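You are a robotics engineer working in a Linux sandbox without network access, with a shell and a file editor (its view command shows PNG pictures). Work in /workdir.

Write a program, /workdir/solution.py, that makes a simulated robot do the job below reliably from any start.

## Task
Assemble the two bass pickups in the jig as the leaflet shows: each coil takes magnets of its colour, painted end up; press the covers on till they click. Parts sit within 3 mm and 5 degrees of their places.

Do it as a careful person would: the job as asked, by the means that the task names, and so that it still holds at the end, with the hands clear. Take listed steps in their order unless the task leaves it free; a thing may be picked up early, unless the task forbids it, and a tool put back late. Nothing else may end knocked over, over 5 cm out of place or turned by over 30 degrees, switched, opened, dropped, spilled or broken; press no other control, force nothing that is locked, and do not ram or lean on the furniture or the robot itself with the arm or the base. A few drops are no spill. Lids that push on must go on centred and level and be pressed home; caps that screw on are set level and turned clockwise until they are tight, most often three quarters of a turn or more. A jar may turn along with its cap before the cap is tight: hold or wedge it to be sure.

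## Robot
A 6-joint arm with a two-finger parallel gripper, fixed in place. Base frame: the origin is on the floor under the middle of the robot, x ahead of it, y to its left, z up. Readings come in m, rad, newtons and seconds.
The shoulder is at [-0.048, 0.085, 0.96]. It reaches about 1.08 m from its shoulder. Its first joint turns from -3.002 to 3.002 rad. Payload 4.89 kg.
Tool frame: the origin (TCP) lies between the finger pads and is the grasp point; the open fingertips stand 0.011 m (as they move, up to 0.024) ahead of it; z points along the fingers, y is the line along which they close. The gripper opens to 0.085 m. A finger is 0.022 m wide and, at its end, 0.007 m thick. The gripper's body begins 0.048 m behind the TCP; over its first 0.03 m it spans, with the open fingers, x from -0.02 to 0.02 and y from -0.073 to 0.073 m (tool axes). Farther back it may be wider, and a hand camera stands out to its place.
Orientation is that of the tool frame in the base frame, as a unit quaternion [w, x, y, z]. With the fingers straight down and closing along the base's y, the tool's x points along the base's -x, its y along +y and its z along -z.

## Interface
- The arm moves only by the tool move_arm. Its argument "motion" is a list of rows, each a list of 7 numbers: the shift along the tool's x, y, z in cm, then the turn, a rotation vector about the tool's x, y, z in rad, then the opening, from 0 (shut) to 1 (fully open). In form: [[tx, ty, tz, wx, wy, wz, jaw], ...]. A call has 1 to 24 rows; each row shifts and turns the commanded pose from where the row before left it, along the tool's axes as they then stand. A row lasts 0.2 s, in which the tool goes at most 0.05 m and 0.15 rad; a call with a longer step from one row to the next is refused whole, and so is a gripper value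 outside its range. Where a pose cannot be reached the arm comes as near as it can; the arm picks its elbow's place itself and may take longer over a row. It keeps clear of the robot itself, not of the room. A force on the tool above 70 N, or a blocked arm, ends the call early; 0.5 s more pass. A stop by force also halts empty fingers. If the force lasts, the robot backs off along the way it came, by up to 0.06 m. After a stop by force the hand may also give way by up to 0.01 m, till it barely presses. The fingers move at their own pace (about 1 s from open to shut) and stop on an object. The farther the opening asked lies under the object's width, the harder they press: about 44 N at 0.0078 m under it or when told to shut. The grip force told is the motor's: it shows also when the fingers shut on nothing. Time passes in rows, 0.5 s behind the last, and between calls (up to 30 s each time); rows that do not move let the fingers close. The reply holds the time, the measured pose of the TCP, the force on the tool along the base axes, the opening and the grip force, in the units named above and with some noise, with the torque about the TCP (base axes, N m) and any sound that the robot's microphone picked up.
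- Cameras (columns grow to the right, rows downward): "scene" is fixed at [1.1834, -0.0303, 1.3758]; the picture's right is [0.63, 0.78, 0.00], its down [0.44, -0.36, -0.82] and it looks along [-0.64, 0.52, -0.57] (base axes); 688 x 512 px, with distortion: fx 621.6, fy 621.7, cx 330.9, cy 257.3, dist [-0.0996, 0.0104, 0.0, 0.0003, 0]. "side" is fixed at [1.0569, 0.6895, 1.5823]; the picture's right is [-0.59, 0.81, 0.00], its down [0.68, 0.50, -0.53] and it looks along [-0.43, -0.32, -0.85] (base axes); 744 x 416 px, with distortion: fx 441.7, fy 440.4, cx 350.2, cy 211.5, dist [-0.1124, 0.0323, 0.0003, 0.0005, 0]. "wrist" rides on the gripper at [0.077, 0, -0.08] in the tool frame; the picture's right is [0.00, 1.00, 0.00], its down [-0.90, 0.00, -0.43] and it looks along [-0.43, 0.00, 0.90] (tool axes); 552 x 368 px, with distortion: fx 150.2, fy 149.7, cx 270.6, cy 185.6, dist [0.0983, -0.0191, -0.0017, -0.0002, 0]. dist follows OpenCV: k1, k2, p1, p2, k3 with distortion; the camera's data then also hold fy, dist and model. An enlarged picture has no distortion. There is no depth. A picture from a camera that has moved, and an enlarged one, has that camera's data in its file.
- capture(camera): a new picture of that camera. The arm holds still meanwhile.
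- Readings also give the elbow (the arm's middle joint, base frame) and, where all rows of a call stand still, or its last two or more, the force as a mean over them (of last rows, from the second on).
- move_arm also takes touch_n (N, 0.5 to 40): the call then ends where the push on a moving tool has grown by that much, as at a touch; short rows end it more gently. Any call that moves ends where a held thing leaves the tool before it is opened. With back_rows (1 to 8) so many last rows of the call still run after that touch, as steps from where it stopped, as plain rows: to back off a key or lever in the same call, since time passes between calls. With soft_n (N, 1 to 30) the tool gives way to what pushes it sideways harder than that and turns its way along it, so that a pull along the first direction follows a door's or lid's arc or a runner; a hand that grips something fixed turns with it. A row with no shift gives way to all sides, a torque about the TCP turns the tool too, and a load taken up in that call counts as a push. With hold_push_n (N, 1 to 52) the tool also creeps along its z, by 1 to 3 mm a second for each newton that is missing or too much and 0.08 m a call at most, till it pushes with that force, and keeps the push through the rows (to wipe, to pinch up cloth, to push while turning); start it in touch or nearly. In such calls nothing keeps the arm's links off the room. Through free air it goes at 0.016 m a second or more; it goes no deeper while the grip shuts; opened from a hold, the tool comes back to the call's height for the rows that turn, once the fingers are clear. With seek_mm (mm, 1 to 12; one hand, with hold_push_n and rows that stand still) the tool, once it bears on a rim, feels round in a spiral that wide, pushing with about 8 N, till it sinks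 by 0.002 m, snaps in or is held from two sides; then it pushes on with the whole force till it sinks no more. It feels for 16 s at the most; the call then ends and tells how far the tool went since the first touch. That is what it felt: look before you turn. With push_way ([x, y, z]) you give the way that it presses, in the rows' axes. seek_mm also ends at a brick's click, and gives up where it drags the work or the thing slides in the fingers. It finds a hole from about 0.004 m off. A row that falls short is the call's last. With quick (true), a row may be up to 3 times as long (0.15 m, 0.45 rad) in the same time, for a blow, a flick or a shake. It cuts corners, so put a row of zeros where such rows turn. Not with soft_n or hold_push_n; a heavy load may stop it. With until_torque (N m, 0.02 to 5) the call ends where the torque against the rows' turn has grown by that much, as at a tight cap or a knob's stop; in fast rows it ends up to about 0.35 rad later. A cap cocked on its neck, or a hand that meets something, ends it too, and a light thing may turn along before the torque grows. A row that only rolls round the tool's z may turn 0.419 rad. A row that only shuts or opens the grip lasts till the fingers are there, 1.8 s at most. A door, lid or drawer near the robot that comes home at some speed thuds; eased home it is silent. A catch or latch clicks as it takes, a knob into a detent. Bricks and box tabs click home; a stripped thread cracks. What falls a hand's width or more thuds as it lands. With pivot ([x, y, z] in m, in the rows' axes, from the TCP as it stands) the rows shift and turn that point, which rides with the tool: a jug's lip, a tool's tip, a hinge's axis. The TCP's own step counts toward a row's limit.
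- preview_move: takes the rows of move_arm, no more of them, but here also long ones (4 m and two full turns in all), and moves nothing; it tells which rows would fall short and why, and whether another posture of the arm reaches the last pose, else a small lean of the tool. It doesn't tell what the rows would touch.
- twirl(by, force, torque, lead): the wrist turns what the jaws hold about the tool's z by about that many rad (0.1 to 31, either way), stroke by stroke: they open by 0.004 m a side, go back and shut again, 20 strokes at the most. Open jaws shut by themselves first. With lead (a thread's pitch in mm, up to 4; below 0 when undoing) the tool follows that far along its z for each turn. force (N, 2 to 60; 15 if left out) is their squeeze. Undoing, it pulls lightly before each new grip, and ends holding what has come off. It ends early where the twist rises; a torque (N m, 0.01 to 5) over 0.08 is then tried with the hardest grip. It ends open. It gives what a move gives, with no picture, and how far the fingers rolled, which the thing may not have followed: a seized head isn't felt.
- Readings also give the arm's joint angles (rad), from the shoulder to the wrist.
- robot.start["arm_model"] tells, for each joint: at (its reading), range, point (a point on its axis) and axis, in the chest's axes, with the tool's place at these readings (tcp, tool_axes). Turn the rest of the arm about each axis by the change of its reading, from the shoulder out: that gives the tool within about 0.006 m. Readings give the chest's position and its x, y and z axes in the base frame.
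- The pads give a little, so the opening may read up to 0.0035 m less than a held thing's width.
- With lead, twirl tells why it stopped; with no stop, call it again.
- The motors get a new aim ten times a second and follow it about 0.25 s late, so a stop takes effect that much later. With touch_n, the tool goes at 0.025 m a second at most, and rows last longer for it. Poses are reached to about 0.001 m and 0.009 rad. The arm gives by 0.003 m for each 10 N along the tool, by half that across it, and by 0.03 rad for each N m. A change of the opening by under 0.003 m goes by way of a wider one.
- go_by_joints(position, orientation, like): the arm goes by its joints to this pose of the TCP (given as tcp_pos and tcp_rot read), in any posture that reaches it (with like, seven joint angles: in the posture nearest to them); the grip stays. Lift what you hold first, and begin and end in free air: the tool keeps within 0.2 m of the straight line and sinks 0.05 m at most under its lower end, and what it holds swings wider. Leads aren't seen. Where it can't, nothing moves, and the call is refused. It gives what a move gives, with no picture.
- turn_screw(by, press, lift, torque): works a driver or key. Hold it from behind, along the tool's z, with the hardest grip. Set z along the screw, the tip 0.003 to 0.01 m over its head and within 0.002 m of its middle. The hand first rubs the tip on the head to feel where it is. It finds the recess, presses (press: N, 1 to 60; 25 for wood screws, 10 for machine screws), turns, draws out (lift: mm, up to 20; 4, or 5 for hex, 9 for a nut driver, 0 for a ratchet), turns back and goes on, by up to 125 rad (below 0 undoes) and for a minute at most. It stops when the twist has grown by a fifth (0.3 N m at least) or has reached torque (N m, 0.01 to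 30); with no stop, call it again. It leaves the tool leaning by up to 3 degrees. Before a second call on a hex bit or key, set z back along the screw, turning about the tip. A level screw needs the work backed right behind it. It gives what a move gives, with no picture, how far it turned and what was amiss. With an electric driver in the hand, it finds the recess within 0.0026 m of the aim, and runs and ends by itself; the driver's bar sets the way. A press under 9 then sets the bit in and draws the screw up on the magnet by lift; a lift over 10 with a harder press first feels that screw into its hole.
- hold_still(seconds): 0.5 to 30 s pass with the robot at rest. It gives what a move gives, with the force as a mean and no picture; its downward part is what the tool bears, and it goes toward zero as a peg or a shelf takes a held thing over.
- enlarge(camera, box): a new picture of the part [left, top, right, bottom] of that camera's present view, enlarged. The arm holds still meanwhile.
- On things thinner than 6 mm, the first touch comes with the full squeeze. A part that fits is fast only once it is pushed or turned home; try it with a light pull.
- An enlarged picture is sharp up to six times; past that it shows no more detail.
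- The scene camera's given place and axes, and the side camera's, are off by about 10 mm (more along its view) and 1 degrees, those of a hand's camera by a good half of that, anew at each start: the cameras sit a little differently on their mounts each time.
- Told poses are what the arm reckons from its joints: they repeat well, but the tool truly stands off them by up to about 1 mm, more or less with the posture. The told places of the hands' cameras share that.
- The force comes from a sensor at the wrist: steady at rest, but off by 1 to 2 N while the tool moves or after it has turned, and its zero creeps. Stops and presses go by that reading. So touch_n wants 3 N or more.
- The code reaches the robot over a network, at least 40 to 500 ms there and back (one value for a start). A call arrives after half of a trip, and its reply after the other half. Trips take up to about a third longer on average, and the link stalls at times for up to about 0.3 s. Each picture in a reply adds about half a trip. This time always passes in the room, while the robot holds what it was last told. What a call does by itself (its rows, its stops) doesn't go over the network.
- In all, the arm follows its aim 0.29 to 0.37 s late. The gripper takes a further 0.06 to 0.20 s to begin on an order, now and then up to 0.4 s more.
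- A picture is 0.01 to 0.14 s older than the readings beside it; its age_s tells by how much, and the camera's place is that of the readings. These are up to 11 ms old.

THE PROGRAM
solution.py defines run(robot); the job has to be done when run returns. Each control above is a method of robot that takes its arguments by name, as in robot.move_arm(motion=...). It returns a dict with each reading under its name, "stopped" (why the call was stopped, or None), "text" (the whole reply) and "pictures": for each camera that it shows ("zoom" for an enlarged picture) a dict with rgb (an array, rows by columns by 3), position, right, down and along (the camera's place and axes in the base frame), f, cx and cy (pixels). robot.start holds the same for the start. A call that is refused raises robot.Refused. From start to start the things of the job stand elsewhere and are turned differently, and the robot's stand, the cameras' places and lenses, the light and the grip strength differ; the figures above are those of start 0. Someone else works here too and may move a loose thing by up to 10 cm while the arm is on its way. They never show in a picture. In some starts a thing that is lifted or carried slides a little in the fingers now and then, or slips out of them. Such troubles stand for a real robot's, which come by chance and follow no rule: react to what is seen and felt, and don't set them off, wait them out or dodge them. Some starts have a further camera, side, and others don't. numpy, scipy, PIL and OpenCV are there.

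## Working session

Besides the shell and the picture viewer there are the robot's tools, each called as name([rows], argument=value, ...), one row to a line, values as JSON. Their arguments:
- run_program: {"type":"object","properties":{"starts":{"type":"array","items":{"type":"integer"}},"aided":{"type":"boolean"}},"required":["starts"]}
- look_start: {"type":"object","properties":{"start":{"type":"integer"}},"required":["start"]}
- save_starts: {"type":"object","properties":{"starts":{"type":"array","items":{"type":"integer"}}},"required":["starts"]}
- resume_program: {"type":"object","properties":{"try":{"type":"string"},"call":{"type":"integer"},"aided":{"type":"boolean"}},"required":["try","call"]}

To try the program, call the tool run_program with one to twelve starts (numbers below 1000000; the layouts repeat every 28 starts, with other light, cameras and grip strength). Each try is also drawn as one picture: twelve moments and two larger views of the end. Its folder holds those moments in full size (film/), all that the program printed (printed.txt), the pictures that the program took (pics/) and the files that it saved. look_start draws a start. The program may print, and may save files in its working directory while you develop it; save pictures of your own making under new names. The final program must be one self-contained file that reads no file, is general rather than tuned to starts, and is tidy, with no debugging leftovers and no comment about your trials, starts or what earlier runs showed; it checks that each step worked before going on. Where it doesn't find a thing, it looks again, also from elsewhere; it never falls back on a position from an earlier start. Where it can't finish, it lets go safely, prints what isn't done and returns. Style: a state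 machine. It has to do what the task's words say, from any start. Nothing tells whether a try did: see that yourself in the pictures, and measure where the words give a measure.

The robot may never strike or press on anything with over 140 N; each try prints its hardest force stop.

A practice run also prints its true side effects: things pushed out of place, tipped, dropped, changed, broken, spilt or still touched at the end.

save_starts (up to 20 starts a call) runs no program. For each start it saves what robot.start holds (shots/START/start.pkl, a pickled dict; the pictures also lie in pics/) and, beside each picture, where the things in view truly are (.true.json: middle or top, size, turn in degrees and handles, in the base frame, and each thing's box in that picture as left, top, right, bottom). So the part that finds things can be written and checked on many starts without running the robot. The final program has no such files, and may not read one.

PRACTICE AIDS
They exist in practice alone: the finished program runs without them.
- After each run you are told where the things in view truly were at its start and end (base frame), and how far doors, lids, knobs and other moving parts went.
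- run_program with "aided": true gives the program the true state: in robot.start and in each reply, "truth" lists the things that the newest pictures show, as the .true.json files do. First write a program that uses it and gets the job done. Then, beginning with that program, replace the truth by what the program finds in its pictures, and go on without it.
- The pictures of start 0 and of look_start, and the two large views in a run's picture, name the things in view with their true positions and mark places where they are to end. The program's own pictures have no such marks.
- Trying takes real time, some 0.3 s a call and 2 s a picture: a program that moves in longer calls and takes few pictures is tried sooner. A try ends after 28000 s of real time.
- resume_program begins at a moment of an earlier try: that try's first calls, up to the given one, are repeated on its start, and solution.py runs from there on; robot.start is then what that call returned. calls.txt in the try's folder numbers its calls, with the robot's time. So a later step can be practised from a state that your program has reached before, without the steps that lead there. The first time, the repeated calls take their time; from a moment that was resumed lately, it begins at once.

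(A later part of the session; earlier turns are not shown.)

```bash
cd /workdir && cat src/40_arm.py src/50_plan.py
```

```text
# ---------------------------------------------------------------- arm

class Trouble(Exception):
    """A step did not work out."""


class Reach:
    """Which tool poses the arm can take in its present posture."""

    def __init__(self, start):
        model = start["arm_model"]
        points = (np.array(model["point"]) + start["chest position"]) * 1000
        tcp = (np.array(model["tcp"]) + start["chest position"]) * 1000
        sideways, outward, along = np.array(model["axis"][1]), -np.array(model["axis"][5]), np.array(model["axis"][6])
        self.shoulder = np.r_[points[0, :2], points[1, 2]]
        self.span = sum(np.linalg.norm(np.cross(points[b] - points[a], sideways)) for a, b in ((1, 3), (3, 4)))
        self.offset = (tcp - points[0]) @ sideways
        self.wrist = (tcp - points[4]) @ outward
        self.hand = (tcp - points[5]) @ along
        self.forearm_offset = (points[4] - tcp) @ sideways
        self.roll_limit = model["range"][6][1]

    def wrist_frame(self, pose):
        """The wrist's centre from the shoulder, the first joint's angle, and the wrist's two axes."""
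        wrist = pose[:3, 3] - self.hand * pose[:3, 2] - self.shoulder
        radius = max(np.hypot(wrist[0], wrist[1]), abs(self.offset) + 1)
        swing = np.arctan2(wrist[1], wrist[0]) - np.arcsin(self.offset / radius)
        sideways = np.array([-np.sin(swing), np.cos(swing), 0])
        outward = np.cross(pose[:3, 2], sideways)
        return wrist, swing, sideways, outward / np.linalg.norm(outward)

    def posture(self, pose):
        """Angle of the first joint, share of the arm's full span, angle of the last joint."""
        wrist, swing, sideways, outward = self.wrist_frame(pose)
        stretch = np.linalg.norm(wrist - self.wrist * outward - self.offset * sideways) / self.span
        return swing, stretch, np.arctan2(pose[:3, 1] @ outward, -pose[:3, 0] @ outward)

    def wrist_points(self, pose):
        """Points a little under the housings of the wrist's three joints."""
        wrist, _, sideways, outward = self.wrist_frame(pose)
        joints = self.shoulder + np.cumsum([wrist, -self.wrist * outward, self.forearm_offset * sideways], 0)
        return around(joints - 90 * UP, 55)

    def allows(self, *poses):
        postures = [self.posture(pose) for pose in poses]
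        return all(0.25 < stretch < 0.975 and abs(roll) < self.roll_limit - 0.2 for _, stretch, roll in postures)

    def yaw(self, pose):
        """The pose's heading, counted so that turning to it keeps the last joint in its range."""
        swing, _, roll = self.posture(pose)
        return swing - roll + wrapped(heading(pose) - swing + roll)


class Arm:
    """Moves the tool between poses and takes pictures with the hand's camera."""

    def __init__(self, robot):
        self.robot = robot
        self.reach = Reach(robot.start)
        self.reading = robot.start
        self.aim = self.pose
        self.doubt = 0.3
        self.opening = self.width
        self.lens = robot.start["pictures"]["wrist"]
        self.mount = inverse(self.pose) @ camera_pose(self.lens)
        self.gains = None
        self.heard = ""

    @property
    def pose(self):
        w, x, y, z = self.reading["tcp_rot"]
        pose = shift(*(np.array(self.reading["tcp_pos"]) * 1000))
        pose[:3, :3] = Rotation.from_quat([x, y, z, w]).as_matrix()
        return pose

    @property
    def width(self):
        return self.reading["gripper_width"] * 1000

    @property
    def force(self):
        return np.array(self.reading["force"])

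    def row(self, six=(0,) * 6):
        jaw = min(max(self.opening / FULL_OPENING, 0.0), 1.0)
        return [float(v) / 10 for v in six[:3]] + [float(v) for v in six[3:]] + [float(jaw)]

    def way(self, start, goal, pace):
        """Poses, a row apart, on the straight line from start to goal."""
        yaws = np.array([self.reach.yaw(start), self.reach.yaw(goal)])
        leans = np.array([difference(tool_pose(p[:3, 3], yaw), p)[3:] for p, yaw in zip((start, goal), yaws)])
        places = np.array([start[:3, 3], goal[:3, 3]])
        swept = abs(yaws[1] - yaws[0]) + np.linalg.norm(leans[1] - leans[0])
        count = int(max(np.linalg.norm(places[1] - places[0]) / pace, swept / 0.14)) + 1
        shares = [np.array([1 - k / count, k / count]) for k in range(1, count + 1)]
        return [tool_pose(share @ places, share @ yaws) @ turn(*(share @ leans)) for share in shares]

    def move(self, *goals, pace=45.0, rest=0, **options):
        """Goes through the goals in straight lines; returns whether it was stopped on the way."""
        rows = []
        for goal in goals:
            self.doubt = np.hypot(self.doubt, 0.05 + 0.004 * np.linalg.norm(goal[:3, 3] - self.aim[:3, 3]))
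            for pose in self.way(self.aim, goal, pace):
                step = difference(self.aim, pose)
                step = np.r_[step[:3].round(1), step[3:].round(3)]
                self.aim = self.aim @ motion(step)
                rows.append(self.row(step))
        return self.send(rows + [self.row()] * rest, **options)

    def send(self, rows, **options):
        """Runs the rows, then corrects the reckoned aim by the measured pose."""
        for first in range(0, len(rows), 24):
            self.reading = self.robot.move_arm(motion=rows[first:first + 24], **options)
            self.heard += str(self.reading.get("heard") or "")
            if self.reading["stopped"]:
                break
        stopped = bool(self.reading["stopped"])
        error = difference(self.aim, self.pose)
        if stopped or "hold_push_n" in options or np.linalg.norm(error[:3]) > 4 or np.linalg.norm(error[3:]) > 0.03:
            self.aim, self.doubt = self.pose, 0.3
        else:
            gain = self.doubt ** 2 / (self.doubt ** 2 + 0.3 ** 2)
            self.aim = self.aim @ motion(error * np.repeat([gain, 0.25], 3))
            self.doubt *= np.sqrt(1 - gain)
        return stopped

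    def go(self, *goals, pace=45.0, rest=0):
        """A move through free air, which has to arrive."""
        stopped = self.move(*goals, pace=pace, rest=rest)
        error = difference(goals[-1], self.pose)
        if stopped or np.linalg.norm(error[:3]) > 8 or np.linalg.norm(error[3:]) > 0.05:
            raise Trouble(self.reading["stopped"] or "the arm fell short of its goal")

    def settle(self, goal, point=(0, 0, 0)):
        """Repeats a move until a point that rides on the tool is close to where it should be."""
        for _ in range(6):
            self.go(goal, rest=1)
            miss = placed(self.pose, point) - placed(goal, point)
            if np.linalg.norm(miss[..., :2], axis=-1).max() < 0.3:
                return
            self.aim = self.aim @ motion(difference(self.aim, self.pose) * 0.6)

    def feel(self, goal, force, pace=2.0):
        """Moves slowly toward the goal; returns whether something was touched on the way."""
        stopped = self.move(goal, pace=pace, touch_n=force)
        if stopped and "force" not in self.reading["stopped"]:
            raise Trouble(self.reading["stopped"])
        return stopped

    def push(self, force, **options):
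        """Pushes straight down with this force for a second."""
        down = [float(v) for v in -self.pose[2, :3]]
        self.send([self.row()] * 5, hold_push_n=force, push_way=down, **options)

    def within_reach(self, pose):
        """The pose, drawn toward the shoulder or rolled as far as the arm needs."""
        inward = np.r_[self.reach.shoulder[:2] - pose[:2, 3], 0]
        for share in sorted(np.arange(-0.6, 0.6, 0.01).round(2), key=abs):
            for roll in (0, -0.1, 0.1, -0.35, 0.35):
                nearer = shift(*(inward * share)) @ pose @ turn(z=roll)
                if self.reach.allows(nearer):
                    return nearer
        raise Trouble("a pose is out of reach")

    def grip(self, opening):
        self.opening = opening
        self.send([self.row()] * 3)

    def picture(self, points):
        """An enlarged picture, from the hand's camera, of the region round these points."""
        lens = self.lens
        size = np.array(lens["rgb"].shape[1::-1])
        flat = np.clip(project(self.pose @ self.mount, 1.0, np.zeros(2), points), -1.5, 1.5)
        low, high = flat.min(0), flat.max(0)
        middle, half = (low + high) / 2, np.maximum((high - low) / 2, size / lens["f"] / 13)
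        corners = np.array([middle - half, middle + half])
        corners *= 1 + lens.get("dist", (0,))[0] * np.minimum((corners ** 2).sum(1, keepdims=True), 1.2)
        pixels = np.clip(corners * lens["f"] + (lens["cx"], lens["cy"]), [(0, 0), (30, 30)], [size - 30, size])
        reply = self.robot.enlarge(camera="wrist", box=[int(v) for v in pixels.round().ravel()])
        if self.gains is None:
            self.gains = white_balance(reply["pictures"]["zoom"])
        return View(reply["pictures"]["zoom"], self.gains, self.pose, self.mount, self.width)


# ---------------------------------------------------------------- planning grasps

HOVER = 36.0
LEANS = np.radians(np.arange(-36, 41, 4))


@dataclass
class Grip:
    """A way to hold a part. Its poses are counted from the level spot on which the part rests.

    Put down again, the part is let go at a slant, if any, and comes to rest in the pose after.
    A grip without that pose only serves to shift the part to where there is more room.
    """
    cost: float
    tool: np.ndarray
    width: float
    rest: np.ndarray
    after: np.ndarray = None
    slant: np.ndarray = None
    from_ground: bool = False

    @property
    def held(self):
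        return inverse(self.tool) @ self.rest

    @property
    def only_shifts(self):
        return self.after is None


@dataclass
class Grasp:
    """A grip as it is to be taken on a certain part."""
    cost: float
    tool: np.ndarray
    opening: float
    grip: Grip

    def over(self, height):
        """The tool raised so that the fingers stay in their planes."""
        way = UP - self.tool[2, 1] * self.tool[:3, 1]
        return shift(*(height * way / way[2])) @ self.tool


def fingers_at(point, yaw, lean, offset=0.0):
    """Tool pose with the fingertips' middle so far, along the tool's x, from a point."""
    return tool_pose(point, yaw, lean) @ shift(x=offset, z=-tip_depth(20))


def corners_at(point, yaw, lean):
    """Tool pose with the fingertips' lower corners at a point."""
    return fingers_at(point, yaw, lean, np.copysign(FINGER_WIDTH / 2, lean))


def steep_tools(height, alongs=(0,)):
    """Cost and pose of the tool as it reaches down to a height, leaning or not."""
    return [(100 * abs(lean) + abs(along),
             fingers_at((along, 0, height + 2 * abs(lean)), yaw, lean, np.clip(12 * lean, -4, 4)))
            for lean in LEANS for along in alongs for yaw in (0, np.pi)]


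def magnet_grips(attitude):
    upright, lying, inverted = (rest_pose("magnet", name) for name in ATTITUDES)
    width, length = WIDTH["magnet"], HEIGHT["magnet"]
    if attitude == "upright":
        return [Grip(cost, tool, width, upright, upright) for cost, tool in steep_tools(10.5)]
    if attitude == "inverted":
        topple = hinged((length / 2, 0, 0), turn(y=0.8))
        return [Grip(cost, tool, width, inverted, lying, topple) for cost, tool in steep_tools(12)]
    # Leaning over the painted end lets a quarter turn stand it up; the other grips take it where there is room to.
    tools = [(0, corners_at((FINGER_WIDTH * np.cos(lean) - 7, 0, 0.7), yaw, lean), width, upright)
             for yaw, lean in ((0, 0.92), (np.pi, -0.66))]
    for lean in np.r_[LEANS, -1e-3]:
        for yaw in (0, np.pi):
            for cost, way, span, past in ((0, yaw, width, 7), (10, yaw + np.pi / 2, length, 3)):
                tool = turn(z=way) @ corners_at((np.copysign(past, lean), 0, 0.7), 0, lean)
                tools.append((cost + 100 * abs(lean), tool, span, None))
    return [Grip(cost, tool, span, lying, after, from_ground=True) for cost, tool, span, after in tools]


def long_grips(kind, attitude):
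    upright, lying, inverted = (rest_pose(kind, name) for name in ATTITUDES)
    rest = (upright, lying, inverted)[ATTITUDES.index(attitude)]
    width = (TOP_WIDTH, HEIGHT, WIDTH)[ATTITUDES.index(attitude)][kind]
    top, alongs = placed(rest, bulk(kind))[:, 2].max(), range(-30, 31, 10)
    shifting = [Grip(cost, tool, width, rest) for cost, tool in steep_tools(top - 5, (*alongs, -42, 42))]
    if attitude == "upright":
        return shifting + [Grip(cost, tool, width, rest, upright) for cost, tool in steep_tools(5, alongs)]
    if attitude == "lying":
        sideways = hinged((0, -WIDTH[kind] / 2, 0), turn(x=0.66))
        return shifting + [Grip(cost, tool, width, rest, upright, sideways) for cost, tool in steep_tools(16, alongs)]
    if kind == "cover":
        shifting += [Grip(cost + 20, shift(y=side * (width - COVER_WALL) / 2) @ tool, COVER_WALL, rest)
                     for cost, tool in steep_tools(top - 7) for side in (-1, 1)]
    end_over_end = hinged((-LENGTH[kind] / 2, 0, 0), turn(y=-1.1))
    return shifting + [Grip(0, fingers_at((20 - LENGTH[kind] / 2, 0, 11), np.pi, 0.92), width, rest, upright, end_over_end)]


@lru_cache(None)
def grips(kind, attitude):
    return magnet_grips(attitude) if kind == "magnet" else long_grips(kind, attitude)


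@lru_cache(None)
def hand_points(opening):
    """Points spread over the gripper and its camera, most densely at the fingertips."""
    points = []
    for block in finger_boxes(opening) + BODY_BOXES:
        spacing = (4, 4, 9) if max(block[2]) > 0 else (16, 16, 16)
        spans = [np.linspace(a, b, int(abs(b - a) / step) + 2) for (a, b), step in zip(block, spacing)]
        points += [box(*spans[:k], block[k], *spans[k + 1:]) for k in range(3)]
    return np.unique(np.vstack(points), axis=0)


def cheapest(options, further_cost):
    """Total cost and choice of the best among (cost, choice); further costs are added only where it matters."""
    least, best = np.inf, None
    for cost, choice in sorted(options, key=lambda option: option[0]):
        if cost >= least:
            break
        cost += further_cost(choice)
        if cost < least:
            least, best = cost, choice
    return least, best


class Planner:
    """Chooses tool poses that the arm reaches and that leave the most room round the hand."""

    def __init__(self, arm, terrain, part, others):
        self.reach, self.terrain, self.part, self.others = arm.reach, terrain, part, others
        self.start = arm.aim

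    def crowding(self, tool, opening):
        """A cost for how near the hand and wrist come to other parts and to the terrain."""
        if not self.reach.allows(tool, shift(z=HOVER + 10) @ tool):
            return np.inf
        points = np.vstack([placed(tool, hand_points(round(opening))), self.reach.wrist_points(tool)])
        ground, height = self.terrain.under(points), points[:, 2] - self.terrain.table
        if height.min() < -3:
            return np.inf
        sunk = np.clip(ground - height + 2, 0, 10) * (ground > 0)
        low = points[height < 55]
        near = [part for part in self.others if len(low) and np.linalg.norm(low[::9] - part.middle, axis=1).min() < 80]
        return (5 * sunk[height < 25].max(initial=0) + 2 * sunk.max() + 60 * sunk.mean()
                + sum(max(9 - part.gaps(low).min(), 0) ** 3 / 5 for part in near))

    def turning(self, tool):
        return abs(self.reach.yaw(tool) - self.reach.yaw(self.start))

    def grasp(self, blocked, detour, steadiness=1.0):
        """The best grasp, shunning those that were blocked; detour is the cost of first shifting the part."""
        part = self.part
        spot = part.pose @ inverse(rest_pose(part.kind, part.attitude))
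        round_part = part.kind == "magnet" and part.attitude != "lying"
        spots = [spot @ turn(z=yaw) for yaw in (np.arange(18) * np.pi / 18 if round_part else (0,))]
        options = [(grip.cost + cost + detour * grip.only_shifts, (spot @ grip.tool, grip.width + spare, grip))
                   for grip in grips(part.kind, part.attitude) for spot in spots for cost, spare in ((0, 11), (20, 6))]

        def further_cost(choice):
            tool, opening, _ = choice
            alike = [other for other in blocked if np.linalg.norm(other[:3, 3] - tool[:3, 3]) < 12
                     and abs(other[:3, 1] @ tool[:3, 1]) > 0.9]
            return self.crowding(tool, opening) + steadiness * self.turning(tool) + 60 * len(alike)

        cost, choice = cheapest(options, further_cost)
        return None if choice is None else Grasp(cost, *choice)

    def side_view(self, grasp):
        """A pose near the one over a grasp, from which the camera sees the part another way."""
        over = grasp.over(HOVER + 10)
        _, roll = cheapest([(10 / abs(roll), roll) for roll in (-1.5, -0.8, 0.8, 1.5)],
                           lambda roll: sum(self.crowding(over @ turn(z=z), grasp.opening) for z in (roll, roll / 2)))
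        return shift(z=60) @ over @ shift(y=40) if roll is None else over @ turn(z=roll)

    def fitting(self, place, held, opening):
        """The tool pose that brings a held part to its place, the fingers across the coil."""
        _, tool = cheapest([(0, place @ turn(z=yaw) @ inverse(held)) for yaw in (0, np.pi)],
                           lambda tool: self.crowding(tool, opening) + 5 * self.turning(tool))
        if tool is None:
            raise Trouble(f"the {self.part.name} can't be fitted as it is held")
        return tool

    def free_spots(self):
        """Cost and pose of the empty places on the table that are long enough for the part."""
        terrain, kind = self.terrain, self.part.kind
        room = (ndimage.distance_transform_edt(terrain.bare) - 0.5) * terrain.CELL
        for other in self.others:
            room = np.minimum(room, other.gaps(terrain.points.reshape(-1, 3)).reshape(room.shape))
        points = terrain.points[::3, ::3].reshape(-1, 3)
        spine = box(np.linspace(-0.5, 0.5, 7) * (LENGTH[kind] - WIDTH[kind]), (0,), (0,))
        for yaw in np.arange(24) * np.pi / 12:
            spare = room[terrain.cells(points[:, None] + placed(turn(z=yaw), spine))].min(1) - WIDTH[kind] / 2
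            costs = np.maximum(40 - spare, 0) + np.linalg.norm(points - self.part.middle, axis=1) / 30
            for k in [k for k in np.argsort(costs)[:60] if spare[k] > 6]:
                yield costs[k], level_pose(points[k], yaw)

    def set_down(self, grip, held):
        """The tool pose that puts the held part on a free spot, with room for the next grip too."""
        pose = grip.rest if grip.only_shifts else grip.after
        tool = (pose if grip.slant is None else grip.slant @ pose) @ inverse(held)
        later = [g for g in grips(self.part.kind, self.part.attitude) if grip.only_shifts and not g.only_shifts]
        _, spot = cheapest(self.free_spots(), lambda spot: self.crowding(spot @ tool, grip.width + 6) + min(
            (self.crowding(spot @ g.tool, g.width + 11) for g in later), default=0))
        if spot is None:
            raise Trouble(f"there is no room to put the {self.part.name} down")
        return spot @ tool
```

```bash
cd /workdir && cat src/60_job.py
```

```text
# ---------------------------------------------------------------- the job

@dataclass(eq=False)
class Step:
    """One part to be fitted; place is its pose in the jig."""
    kind: str
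    colour: str
    seat: str
    place: np.ndarray
    done: bool = False
    tries: int = 0


def leaflet_steps():
    steps = [Step("coil", seat, seat, shift(0, SEAT_Y[seat], 0)) for seat in COLOURS]
    steps += [Step("magnet", seat, seat, shift(x, SEAT_Y[seat], 2)) for seat in COLOURS for x in HOLES_X]
    return steps + [Step("cover", COVER_OF[seat], seat, shift(0, SEAT_Y[seat], 3)) for seat in COLOURS]


def shows_in_place(view, step, place):
    """Whether a view from above shows the step's part at its place."""
    def share_in_coil_colour(points):
        return (strength(sample(view.rgb, view.project(placed(place, points))[None]), step.seat) > 0.1).mean()

    if step.kind == "magnet":
        return share_in_coil_colour(np.vstack([ring(radius, z) for radius in (1, 2, 3) for z in (15.5, 19)])) > 0.9
    if step.kind == "cover" and share_in_coil_colour(box(range(-40, 41, 4), (-8, 8), (HEIGHT["cover"],))) > 0.3:
        return False
    outlines = [contour for contour in contours(step.kind, step.colour) if not contour.hole]
    found = fit(outlines, place, [view], (3, 3, 1, 0.02, 0.02, 0.05), (3, 1.5, 0.7))
    error = difference(place, found.pose)
    log("  review", step.colour, step.kind, error[:3], found.support)
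    return found.support > 0.5 and np.linalg.norm(error[:2]) < 1.8 and abs(error[5]) < 0.03


# Heading and lean of the tool, and where the jig then lies in the tool frame.
CALIBRATION_VIEWS = ((0.5, 0.0, (45, 0, 190)), (-1.2, -0.4, (40, 0, 90)), (-0.3, -0.35, (35, 0, 90)),
                     (0.0, 0.0, (50, 70, 110)), (0.0, 0.0, (20, 0, 75)), (0.0, 0.0, (50, -70, 110)),
                     (0.0, 0.4, (50, 0, 110)), (1.5, -0.3, (35, -45, 100)), (3.1, 0.0, (20, 0, 75)),
                     (2.9, 0.4, (40, 0, 80)), (1.6, 0.0, (50, 80, 150)), (1.6, 0.0, (50, -80, 150)))
# Spots to look at, from the jig, and the tool's heading; the second lot is for a part that is missing.
SURVEY_SPOTS = ((170, 60, 1.57), (170, -130, 1.57), (10, -130, 1.57),
                (-150, -130, 1.57), (-150, 60, 1.57), (10, 60, 1.57))
SEARCH_SPOTS = ((-120, 110, 0.3), (-280, 110, 0.3), (-280, -200, 0.3), (-60, -220, 0.3), (120, -220, 0.3),
                (300, -150, 0.3), (300, 110, 0.3), (120, 110, 0.3), (60, -40, 0.3))
# How high over its place a part first meets the pins, the hole's rim or the coil.
ENTRY = {"coil": PIN_HEIGHT, "magnet": 13.5, "cover": 12.5}
CARRY_HEIGHT = 50.0
SQUEEZE = 8.5
MOST_TRIES = 30


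class Job:
    """The state machine: each state is a method that returns the next one, or None at the end."""

    def __init__(self, robot):
        self.robot = robot
        self.arm = Arm(robot)
        self.steps = leaflet_steps()
        self.step = self.steps[0]
        self.jig = self.terrain = None
        self.calibrated = False
        self.loose = []
        self.doubted = []
        self.blocked = []
        self.part = self.plan = self.held = self.failed = None

    def run(self):
        state = self.locate_jig
        while state is not None:
            if self.step.tries > MOST_TRIES + 3 * self.holding and state in (self.choose, self.recover):
                state = self.finish
            try:
                state = state()
            except (Trouble, self.robot.Refused) as trouble:
                print(f"{state.__name__}: {trouble}")
                self.step.tries += 1
                self.failed, state = state, self.recover

    # -------- helpers

    @property
    def table(self):
        return self.jig[2, 3] - SEAT_HEIGHT

    @property
    def place(self):
        return self.jig @ self.step.place

    @property
    def holding(self):
        return self.held is not None and self.arm.width > self.plan.grip.width - SQUEEZE / 2

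    def fitted(self):
        return [Part(step.kind, step.colour, self.jig @ step.place) for step in self.steps if step.done]

    def others(self, part):
        return [other for other in self.loose if other is not part] + self.fitted()

    def planner(self, part):
        return Planner(self.arm, self.terrain, part, self.others(part))

    def candidates(self):
        return [part for part in self.loose if (part.kind, part.colour) == (self.step.kind, self.step.colour)]

    def travel(self, goal):
        """Up, across above everything low, and down to the goal; a leaning hand is raised upright on the way."""
        arm = self.arm
        load = hand_points(round(arm.opening))
        if self.held is not None:
            load = np.vstack([load, placed(self.held, bulk(self.part.kind))])

        def too_low(pose):
            wrist = arm.reach.wrist_points(pose)[:, 2].min()
            return max(self.table + CARRY_HEIGHT - min(placed(pose, load)[:, 2].min(), wrist + 20), 0)

        stations = [arm.aim] + [tool_pose(pose[:3, 3], heading(pose)) for pose in (arm.aim, goal)
                                if tilt(pose) < np.pi - 0.3 and np.linalg.norm(difference(arm.aim, goal)[3:]) > 0.3]
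        stations = [arm.within_reach(shift(z=too_low(pose)) @ pose) for pose in stations + [goal]]
        rise = max(too_low(pose) for start, end in zip(stations, stations[1:]) for pose in arm.way(start, end, 45))
        arm.go(*(arm.within_reach(shift(z=rise) @ pose) for pose in stations), goal,
               rest=2, pace=45 if self.held is None else 25)

    def look_at_table(self, spots):
        views = []
        for x, y, yaw in spots:
            spot = self.jig @ level_pose((x, y, -SEAT_HEIGHT), yaw)
            self.travel(self.arm.within_reach(spot @ FINGERS_DOWN @ shift(-52, 0, -200)))
            views.append(self.arm.picture(placed(spot, box((-135, 135), (-190, 190), (0,)))))
        return views

    def plan_grasp(self, part, steadiness=1.0):
        return self.planner(part).grasp(self.blocked, 50 + 3 * self.step.tries, steadiness)

    def tool_for_place(self):
        return Planner(self.arm, self.terrain, self.part, []).fitting(self.place, self.held, self.arm.width)

    def let_go(self):
        self.arm.grip(self.plan.grip.width + 6)
        self.held = None

    # -------- states

    def locate_jig(self):
        """Finds the jig roughly, in any camera; after a miss, from another pose of the arm."""
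        arm = self.arm
        if self.step.tries:
            swing = (0.7, 0.1, 1.3)[self.step.tries % 3]
            arm.go(tool_pose(arm.reach.shoulder + (550 * np.cos(swing), 550 * np.sin(swing), 150), swing), rest=2)
        for camera in self.robot.start["pictures"]:
            picture = self.robot.capture(camera=camera)["pictures"][camera]
            found = find_jig(View(picture, white_balance(picture)))
            if found is not None:
                self.jig = level_pose(found.pose[:3, 3], heading(found.pose))
                return self.calibrate
        raise Trouble("no camera shows the jig")

    def calibrate(self):
        """Looks at the jig from all round, which tells its pose and how the hand's camera sits."""
        arm = self.arm
        sightings = []
        for yaw, lean, offset in CALIBRATION_VIEWS:
            pose = arm.within_reach(tool_pose(self.jig[:3, 3], yaw, lean) @ inverse(shift(*offset)))
            arm.go(shift(z=max(pose[2, 3] - arm.aim[2, 3], 0)) @ arm.aim, pose, rest=2)
            if arm.gains is None:
                arm.picture(self.jig[:3, 3] + ring(200, 0))
            sighting = find_jig(arm.picture(self.jig[:3, 3] + ring(86 if sightings else 125, 0)))
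            if sighting is not None:
                sightings.append(sighting)
                self.jig = sighting.pose
            elif not sightings:
                raise Trouble("the jig is not under the hand")
        arm.mount, self.jig, scatter = calibrate(arm.mount, sightings)
        log("cal", len(sightings), self.jig[:3, 3], heading(self.jig) * 1000, scatter, arm.mount[:3, 3])
        if len(sightings) < 7 or scatter > 0.7:
            raise Trouble("the views of the jig are too few or disagree")
        self.calibrated = True
        return self.survey

    def survey(self):
        """Finds the loose parts and what stands round them."""
        self.arm.opening = 20.0
        wanted = {(step.kind, step.colour) for step in self.steps if not step.done}
        views = []
        for spots in (SURVEY_SPOTS, SEARCH_SPOTS):
            views += self.look_at_table(spots)
            self.loose, self.terrain = find_kit(views, self.jig, sorted(wanted), self.fitted(), self.doubted)
            log("survey", len(views), "; ".join(f"{p.name} {p.middle.round().astype(int)} {p.support:.2f} {np.degrees(tilt(p.pose)):.0f}" for p in self.loose))
            sure = sum(part.support > SURE - 0.15 for part in self.loose)
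            if sure >= sum(not step.done for step in self.steps) and self.candidates():
                break
        if not self.candidates():
            self.step.tries += MOST_TRIES // 3
            raise Trouble(f"no loose {self.step.colour} {self.step.kind} is in sight")
        return self.choose

    def choose(self):
        """Takes the leaflet's next step and the part for it that is easiest to get."""
        if all(step.done for step in self.steps):
            return self.finish
        self.step = next(step for step in self.steps if not step.done)
        self.step.tries += 1
        if not self.candidates():
            return self.survey
        options = [(self.plan_grasp(part), part) for part in self.candidates()]
        options = [(plan, part) for plan, part in options if plan is not None]
        if not options:
            raise Trouble(f"no {self.step.colour} {self.step.kind} is within reach")
        self.plan, self.part = min(options, key=lambda pair: pair[0].cost + 100 * (tilt(pair[1].pose) - pair[1].support))
        log("choose", self.part.name, self.part.middle, "cost", self.plan.cost, "yaw", heading(self.plan.tool), "lean", np.degrees(np.arcsin(self.plan.tool[2, :2])), self.part.attitude, self.plan.grip.only_shifts, self.plan.opening)
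        return self.examine

    def examine(self):
        """Measures the part from close by and from two sides, the last time right over the grasp."""
        arm, part = self.arm, self.part
        arm.opening = self.plan.opening
        views = []
        for pose in (self.planner(part).side_view(self.plan), self.plan.over(HOVER)):
            self.travel(arm.within_reach(pose))
            views.append(arm.picture(around(part.points, 14)))
        seen = find_again(views, part, self.terrain, self.others(part))
        if seen is None:
            self.doubted.append(part)
            self.blocked.append(self.plan.tool)
            raise Trouble(f"the {part.name} is not where it was")
        log("examine", seen.middle - part.middle, "foot", seen.points[:, 2].min() - self.table, "tilt", tilt(seen.pose), seen.support)
        part.pose = level_pose(seen.pose[:3, 3], heading(seen.pose)) if tilt(seen.pose) < 0.04 else seen.pose
        self.plan = self.plan_grasp(part, steadiness=20)
        if self.plan is None:
            raise Trouble(f"the {part.name} is out of reach")
        return self.grasp

    def grasp(self):
        """Lowers the fingers round the part, feeling for anything in their way, and shuts them."""
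        arm, part, plan = self.arm, self.part, self.plan
        arm.opening = plan.opening
        if np.linalg.norm(difference(arm.aim, plan.tool)[3:]) > 0.3:
            self.travel(plan.over(HOVER))
        arm.go(plan.over(HOVER), plan.over(20))
        self.blocked.append(plan.tool)
        if arm.feel(plan.over(-3 * plan.grip.from_ground), 5, pace=4):
            short = arm.pose[2, 3] - plan.tool[2, 3]
            log(" touched early", short)
            if short > (3 if plan.grip.from_ground else 5.5):
                raise Trouble("the fingers met something on their way down")
            arm.move(shift(z=0.9) @ arm.aim)
        arm.grip(plan.grip.width - SQUEEZE)
        if abs(arm.width - plan.grip.width) > 3:
            raise Trouble(f"the fingers did not close on the {part.name}")
        self.blocked.clear()
        # The pads centre the part and turn it square to them; other misses stay.
        self.held = motion(difference(arm.pose, plan.tool) * (1, 0, 1, 0, 1, 0)) @ plan.grip.held
        log("grasp", arm.width, arm.reading["grip_force"], arm.force, "held", self.held[:3, 3])
        if part.attitude == "upright" and not plan.grip.only_shifts:
            return self.carry
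        arm.go(arm.aim @ shift(z=-8), pace=4)
        return self.set_down

    def carry(self):
        """Brings the part over its place and sees how it now sits in the fingers."""
        arm, part = self.arm, self.part
        self.travel(shift(z=ENTRY[part.kind] + 14) @ self.tool_for_place())
        pose = arm.pose @ self.held
        view = arm.picture(around(placed(pose, bulk(part.kind)), 10))
        found = find_in_hand(view, part, pose)
        seen = inverse(arm.pose) @ found.pose
        log(" inhand", seen[:3, 3] - self.held[:3, 3], self.held[:3, :3] @ difference(self.held, seen)[3:] * 57.3, found.support, arm.width)
        show(view, found)
        if not self.holding or found.support < 0.5:
            raise Trouble(f"the {part.name} is not seen in the fingers")
        slide = difference(self.held, seen)
        if part.kind != "magnet" or np.linalg.norm(slide[:3]) > 1.2 or np.linalg.norm(slide[3:]) > 0.03:
            self.held = seen
        if np.linalg.norm(slide[:3]) > 1.2 or np.linalg.norm(slide[3:]) > 0.02: log("SLIDE", part.name, slide * [1, 1, 1, 57.3, 57.3, 57.3], found.support)
        return self.insert

    def insert(self):
        """Lowers the part into place; where it catches, pushes and then feels round for the way in."""
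        arm, kind = self.arm, self.part.kind
        tool = self.tool_for_place()
        ends = placed(self.held, [(side * LENGTH[kind] / 2, 0, 0) for side in (-1, 1)])
        home = 0.0
        if kind == "magnet":
            fingertips = placed(tool, hand_points(round(arm.width)))[:, 2].min()
            home = np.clip(self.place[2, 3] + ENTRY[kind] + 2 - fingertips, 2, ENTRY[kind] - 4)

        def height():
            return arm.pose[2, 3] - tool[2, 3] - home

        arm.heard = ""
        arm.settle(shift(z=ENTRY[kind] + 2.5) @ tool, ends)
        log(" settled", (placed(arm.pose, ends) - placed(tool, ends)).mean(0), arm.force)
        arm.feel(shift(z=home - 0.5) @ tool, 6, pace=1.5)
        log(" down", bool(arm.reading["stopped"]), (placed(arm.pose, ends) - placed(tool, ends)).mean(0), height())
        if kind != "magnet" or height() > 1.5:
            arm.push(10)
            log(" push", height(), arm.force)
        if height() > 2 and "snap" not in arm.heard:
            arm.push(14, seek_mm=3)
            log(" SEEK", height(), (placed(arm.pose, ends) - placed(tool, ends)).mean(0), arm.force)
        if height() > (4 if kind == "cover" else 2) and "snap" not in arm.heard:
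            raise Trouble(f"the {self.part.name} does not go in")
        self.let_go()
        self.loose.remove(self.part)
        return self.press

    def press(self):
        """Presses the part home with the fingertips; the height at which they stop tells whether it is."""
        arm, kind = self.arm, self.step.kind
        top = self.place @ shift(z=HEIGHT[kind])
        opening = 13.0 if kind == "cover" else 0.5
        yaw = np.pi * round((heading(arm.aim) - heading(top)) / np.pi)
        goal = top @ tool_pose(UP * tip_depth(opening), yaw)
        self.travel(shift(z=11) @ goal)
        arm.grip(opening)
        if not arm.feel(shift(z=-3) @ goal, 4, pace=2):
            raise Trouble(f"the {self.step.colour} {kind} is not under the fingers")
        log(" touch", arm.pose[2, 3] - goal[2, 3])
        for force in (20, 35, 48) if kind == "cover" else (8,):
            arm.push(force)
            if "snap" in arm.heard:
                break
        proud = arm.pose[2, 3] - goal[2, 3]
        log(" pressed", force, proud, arm.heard)
        arm.move(shift(z=11) @ goal)
        if abs(proud) > 1.8:
            raise Trouble(f"the {self.step.colour} {kind} is {proud:.1f} mm off its height")
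        self.step.done = True
        return self.review

    def review(self):
        """Checks by eye, if in doubt from a second side, which parts are in place."""
        due = [step for step in self.steps if step.kind == self.step.kind and not step.done]
        capped = [step.seat for step in self.steps if step.kind == "cover" and (step.done or step is self.step)]
        missing = due + [step for step in self.steps if step.done and (step.kind == "cover" or step.seat not in capped)]
        for yaw in (np.pi / 2, 0):
            self.travel(self.arm.within_reach(self.jig @ tool_pose(UP * 90, yaw) @ shift(x=-60)))
            view = self.arm.picture(placed(self.jig, box((-70, 70), (-60, 60), (0, 20))))
            missing = [step for step in missing if not shows_in_place(view, step, self.jig @ step.place)]
            lost = [step for step in missing if step.done]
            if not lost:
                break
            log(" REVIEW doubts", [(s.colour, s.kind) for s in lost])
        for step in lost:
            step.done = False
        if lost:
            raise Trouble(f"a {lost[0].colour} {lost[0].kind} is not seen in its place")
        fallen_in = [step for step in due if step not in missing]
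        if fallen_in and self.failed != self.press:
            self.step = fallen_in[0]
            return self.press
        return self.choose

    def set_down(self):
        """Puts the held part on a free spot of the table, if possible nearer to upright, to be taken anew."""
        arm, part, grip = self.arm, self.part, self.plan.grip
        tool = self.planner(part).set_down(grip, self.held)
        self.travel(shift(z=12) @ tool)
        arm.feel(shift(z=-6) @ tool, 3.5, pace=1.5)
        log("set down", part.name, part.attitude, (tool @ self.held)[:3, 3], arm.pose[2, 3] - tool[2, 3], "yaw", heading(tool), "lean", np.degrees(np.arcsin(tool[2, :2])))
        self.let_go()
        arm.go(arm.aim @ shift(z=-16), pace=4)
        self.loose = []
        return self.choose

    def recover(self):
        """Frees the hand after a setback and forgets where the loose parts were."""
        arm = self.arm
        if not self.calibrated:
            return self.locate_jig
        arm.send([arm.row()] * 3)
        if self.holding:
            return self.set_down
        self.held = None
        arm.grip(min(arm.width + 5, FULL_OPENING))
        self.loose = []
        return self.review

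    def finish(self):
        """Lets go of anything still held, takes the hand clear and tells what is left to do."""
        arm = self.arm
        try:
            if self.holding:
                arm.feel(shift(z=self.table - arm.aim[2, 3]) @ arm.aim, 4, pace=4)
                self.let_go()
            arm.move(arm.within_reach(shift(z=100) @ arm.aim))
        except (Trouble, self.robot.Refused) as trouble:
            print(f"finish: {trouble}")
        left = [f"{step.colour} {step.kind}" for step in self.steps if not step.done]
        print("Not fitted: " + ", ".join(left) if left else "Both pickups are assembled.")


def run(robot):
    Job(robot).run()
```

```bash
cd /workdir && cat dev/flip.py dev/drop.py dev/tail.py dev/lib.py dev/ed.py dev/surv.py dev/v.py dev/rep.sh dev/span.sh; ls runs | tail -12
```

```text
# dev: the robot first tumbles parts on purpose, then the job has to right them
_todo = [("coil","blue","inverted"),("coil","red","lying"),("cover","cream","inverted"),("cover","black","inverted")]
_choose = Job.choose
def _tumble(self):
    if _todo and _calls[0] < 60 and int(self.jig[0,3]//50) % 2: _todo[:] = [("coil","red","inverted"),("coil","blue","lying"),("cover","cream","lying"),("cover","black","lying")]
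    while _todo:
        kind, colour, how = _todo[0]
        self.part = next(p for p in self.loose if (p.kind, p.colour) == (kind, colour)) if self.loose else None
        if self.part is None: return self.survey
        up = rest_pose(kind, "upright"); real = globals()['grips']
        if how == "inverted":
            g = [Grip(0, fingers_at((20 - LENGTH[kind] / 2 + 10 * (kind == "coil"), 0, 12), np.pi, .92), TOP_WIDTH[kind], up, rest_pose(kind, how), hinged((-LENGTH[kind] / 2, 0, 0), turn(y=-1.1)))]
            g.append(Grip(0, turn(z=np.pi) @ g[0].tool, g[0].width, turn(z=np.pi) @ up, g[0].after, g[0].slant))
        else:
            g = [Grip(c, t, TOP_WIDTH[kind], up, rest_pose(kind, how), shift(z=22) @ turn(x=-0.36)) for c, t in steep_tools(9)]
        globals()['grips'] = lambda *a: g
        try:
            self.plan = self.plan_grasp(self.part)
            if self.plan is None: _todo.pop(0); continue
            self.examine(); _todo.pop(0); self.grasp(); self.set_down()
        finally: globals()['grips'] = real
        if not _todo: log("PRINT tumbled"); self.loose = []; return self.survey
    return _choose(self)
Job.choose = _tumble

# dev: parts are dropped on purpose somewhere along the carry
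_rng = [None]; _dropped = {}
_carry = Job.carry
def _dropping(self):
    if _rng[0] is None: _rng[0] = np.random.default_rng(int(abs(self.arm.mount[0, 3]) * 10) + SEED)
    r = _rng[0]; arm = self.arm
    if self.step not in _dropped and r.random() < PDROP[self.step.kind]:
        _dropped[self.step] = 1
        goal = shift(z=ENTRY[self.part.kind] + 14) @ self.tool_for_place()
        lift = lambda p: shift(z=max(self.table + CARRY_HEIGHT - placed(p @ self.held, bulk(self.part.kind))[:, 2].min(), 0)) @ p
        a, b = lift(arm.aim), lift(goal)
        way = arm.way(a, b, 5); k = int(len(way) * r.uniform(*WHERE)) - 1
        arm.go(a, way[k] @ turn(*r.normal(0, WOBBLE, 2), 0), pace=25)
        log("PRINT DROP", self.part.name, placed(inverse(self.jig) @ arm.pose @ self.held, (0, 0, 0)).round())
        arm.opening = self.plan.grip.width + 10
        arm.move(shift(*r.normal(0, 18, 2), 0) @ arm.aim, pace=8, rest=2)
        self.held = None
        raise Trouble("dropped on purpose")
    _dropped[self.step] = 1
    return _carry(self)
_dropping.__name__ = "carry"
Job.carry = _dropping
_cap = _Spy.__getattr__
def _truthful(s, k):
    f = _cap(s, k)
    if k != 'enlarge': return f
    def g(**kw):
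        r = f(**kw)
        odd = [f"{t['name']} {(np.array(t['centre']) * 1000).round()} tilt {t['tilt']}" for t in r.get('truth', []) if t['name'].split()[-1] in ('coil', 'magnet', 'cover') and t.get('tilt', 0) > 3]
        for o in odd:
            if o not in _dropped: _dropped[o] = 1; log("PRINT TRUE", o)
        return r
    return g
_Spy.__getattr__ = _truthful


# ---- development only
import pickle as _pk, traceback as _tb
np.set_printoptions(precision=2, suppress=True, linewidth=250, legacy='1.25')
_views = []; _job = [None]; _n = [0]; _out = open('log.txt', 'w'); _calls = [0]
def log(*a):
    _out.write(f"[{_calls[0]}] " + " ".join(f"{x:.2f}" if isinstance(x, float) else str(x) for x in a) + "\n"); _out.flush()
_print = print
def print(*a):
    log("PRINT", *a)
def show(view, found):
    im = np.ascontiguousarray(np.clip(255 * (np.clip(view.rgb, 0, 255)[..., ::-1] / 255) ** .7, 0, 255).astype(np.uint8))
    im[cv2.Canny(view.hidden * 255, 1, 1) > 0] = (255, 0, 255)
    for m in found.marks:
        if m.view is view:
            for p, e in zip(m.pixels, m.misses(found.pose)):
                cv2.circle(im, tuple(int(v) for v in p.round()), 1, (0, 255, 0) if abs(e) < 1 else (0, 255, 255), -1)
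    _n[0] += 1; cv2.imwrite(f"dbg_{_calls[0]:03d}_{_n[0]}.jpg", im)
_pic = Arm.picture
def _picture(self, points):
    v = _pic(self, points)
    _views.append((_calls[0], dict(rgb=np.clip(v.rgb / self.gains + .5, 0, 255).astype(np.uint8), f=v.f, cx=v.centre[0] + .5, cy=v.centre[1] + .5, position=[0, 0, 0], right=[1, 0, 0], down=[0, 1, 0], along=[0, 0, 1]), v.tool, v.opening, None if _job[0].held is None else _job[0].held.copy()))
    return v
Arm.picture = _picture
class _Spy:
    def __init__(s, r): s._r = r
    def __getattr__(s, k):
        f = getattr(s._r, k)
        if k in ('start', 'Refused'): return f
        def g(**kw):
            _calls[0] += 1
            r = f(**kw)
            extra = {a: b for a, b in r.items() if a not in ('text', 'clock', 'tcp_pos', 'tcp_rot', 'force', 'wrist_torque', 'gripper_width', 'grip_force', 'joint angles', 'elbow', 'chest position', 'chest axes', 'truth', 'pictures', 'mean force') and not a.startswith('joints allow') and b and 'as much as was asked' not in str(b)}
            if extra: log("   >>", extra)
            return r
        return g
def run(robot):
    job = _job[0] = Job(_Spy(robot))
    try: job.run()
    except Exception: print(_tb.format_exc())
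    _pk.dump(dict(jig=job.jig, mount=job.arm.mount, gains=job.arm.gains, views=_views), open('data.pkl', 'wb'))
import glob,sys,pickle,json,numpy as np
np.set_printoptions(precision=2,suppress=True,linewidth=170)
for f in sorted(glob.glob('/workdir/src/[0-9]*.py')): exec(compile(open(f).read(),f,'exec'))
sys.path.insert(0,'/workdir/dev')
from mont import mont
def bgr(v,g=.7): return np.ascontiguousarray(np.clip(255*(np.clip(v.rgb,0,255)[...,::-1]/255)**g,0,255).astype(np.uint8))
def truth(i):
    return [t for t in json.load(open(f'/workdir/shots/{i%28}/pics/000_scene.true.json'))['things'] if t['name'].split()[-1] in('coil','magnet','cover')]
def load(f):
    d=pickle.load(open(f,'rb'))
    d['V']={}; g=white_balance(d['views'][-1][1])
    for t,p,tool,op in d['views']: d['V'].setdefault(t,[]).append(View(p,g,tool,d['mount'],op))
    return d
def load2(f):
    d=pickle.load(open(f+'/data.pkl','rb'))
    d['V']={t:View(p,d['gains'],tool,d['mount'],op) for t,p,tool,op,h in d['views']}; d['H']={t:h for t,p,tool,op,h in d['views']}
    return d
def log(*a): pass
def draw(v,part,size=(330,220),z=2):
    im=cv2.resize(bgr(v),None,fx=z,fy=z,interpolation=cv2.INTER_CUBIC)
    for c in part.shape:
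        m=find_edges(v,part.pose,c,2)
        if not c.hole or m.looked_for: cv2.polylines(im,[cv2.convexHull(((v.project(placed(part.pose,c.points))+.5)*z-.5).round().astype(np.int32))],True,(255,200,0),1) if not len(m.points) else None
        for p,e in zip(m.pixels,m.misses(part.pose)): cv2.circle(im,tuple(int(x) for x in ((p+.5)*z-.5).round()),1,(0,255,0) if abs(e)<1.4 else (0,0,255),-1)
    return cv2.getRectSubPix(im,size,tuple(map(float,v.project(part.middle)*z)))
def sub(f,a,b,n=1):
    p='/workdir/src/'+f; s=open(p).read()
    assert s.count(a)>=1,('missing',f,a[:60])
    assert n!=1 or s.count(a)==1,('many',f,a[:60])
    open(p,'w').write(s.replace(a,b))
def between(f,a,z,b):
    p='/workdir/src/'+f; s=open(p).read()
    i=s.index(a); j=s.index(z,i+1) if z else len(s)
    open(p,'w').write(s[:i]+b+s[j:])
G,F,D,A,P,J='10_geometry.py','20_fit.py','30_find.py','40_arm.py','50_plan.py','60_job.py'
# python dev/surv.py RUN NFITTED call:count ...
exec(open('/workdir/dev/lib.py').read())
import time
d=load2('/workdir/runs/'+sys.argv[1]); ks=sorted(d['V']); jig=d['jig']; st=leaflet_steps(); n=int(sys.argv[2])
for a in sys.argv[3:]:
    call,cnt=map(int,a.split(':'))
    V=[d['V'][k] for k in ks if k<=call][-cnt:]
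    t0=time.time(); L,T=find_kit(V,jig,sorted({(s.kind,s.colour) for s in st[n:]}),[Part(s.kind,s.colour,jig@s.place) for s in st[:n]],[])
    print(call,round(time.time()-t0,1),len(L),[f'{p.name} {p.middle.round()} {p.support:.2f} {np.degrees(tilt(p.pose)):.0f}' for p in L if p.attitude!='upright' or p.support<.85])
exec(open('/workdir/dev/lib.py').read())
ims=[]
for run,ks in eval(sys.argv[2]):
    d=load2('runs/'+run)
    for k in ks:
        k=min(d['V'],key=lambda a:abs(a-k)); im=bgr(d['V'][k]); cv2.putText(im,f'{run} {k}',(2,12),0,.45,(0,255,255)); ims.append(im)
cv2.imwrite('/tmp/m.png',mont(ims,int(sys.argv[1])))
for d in runs/$1_start*; do echo "== $d"; grep -E "PRINT|SLIDE|heard|SEEK|REVIEW|set down|early|Error|File|choose.*(lying|inverted)" $d/log.txt | grep -v "{'heard': 'snap'}" | cut -c1-${2:-170} | awk '{k=$0; sub(/^\[[0-9]+\] /,"",k); if(k!=p) print; p=k}' | head -${3:-40}; done
awk -v a=$2 -v b=$3 '{n=substr($1,2)+0} n>=a&&n<=b' runs/$1/log.txt | grep -v "  review" | cut -c1-${4:-240}
017_start27
018_start5
018_start7
019_start5
019_start7
020_start5
021_start13
021_start16
021_start21
022_start14
022_start15
022_start17
```

```bash
cd /workdir && sh dev/span.sh 022_start17 440 545 220 | head -60; python dev/v.py 3 "[('022_start17',[468,471,489,492,534,537])]"
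```

```text
[441] choose cream cover [580.06 320.28 748.36] cost 3.10 yaw -1.53 lean [ 0.01 -1.71] upright False 37.30
[445]   again [('upright', 0.97)]
[445]   shows 0.97
[445]   shows 0.99
[445] examine [0.34 0.06 0.29] foot 0.39 tilt 0.01 0.97
[448] grasp 26.30 15.90 [0.2 0.3 0. ] held [-0.12  0.   28.45]
[449] PRINT DROP cream cover [  8. -60.  30.]
[450] PRINT carry: dropped on purpose
[454] PRINT TRUE cream pickup cover [555. 393. 748.] tilt 180
[466] survey 6 black cover [405 438 748] 0.98 0; cream cover [555 392 749] 1.00 179
[466] choose cream cover [554.83 392.01 748.82] cost 1.44 yaw 3.00 lean [52.39 -0.94] inverted False 37.30
[471]   again [('inverted', 0.74)]
[471]   shows 0.39
[471] PRINT examine: the cream cover is not where it was
[487] survey 6 black cover [405 438 748] 0.99 0; cream cover [555 392 749] 0.90 179
[487] choose cream cover [554.94 392.16 749.12] cost 61.44 yaw 3.01 lean [52.43 -0.76] inverted False 37.30
[492]   again [('inverted', 0.75)]
[492]   shows 0.40
[492] PRINT examine: the cream cover is not where it was
[508] survey 6 black cover [405 438 749] 0.98 0; cream cover [555 392 749] 0.80 179
[508] choose cream cover [554.82 392.02 749.28] cost 81.44 yaw 3.01 lean [-0.4  -0.79] inverted True 37.30
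[512]   again [('inverted', 0.73)]
[512]   shows 0.64
[512]   shows 0.87
[512] examine [ 0.27 -0.21 -0.73] foot 0.22 tilt 3.14 0.73
[515] grasp 26.30 19.50 [0.  0.4 0. ] held [-0.12  0.   19.35]
[518] set down cream cover inverted [549.85 369.04 756.02] 0.53 yaw 3.14 lean [-0.15 -0.  ]
[532] survey 6 black cover [405 438 749] 0.97 0; cream cover [549 370 749] 1.00 179
[532] choose cream cover [549.49 369.86 749.01] cost 23.04 yaw -0.00 lean [53.55  1.15] inverted False 37.30
[537]   again [('inverted', 0.64)]
[537]   shows 0.38
[537] PRINT examine: the cream cover is not where it was
```

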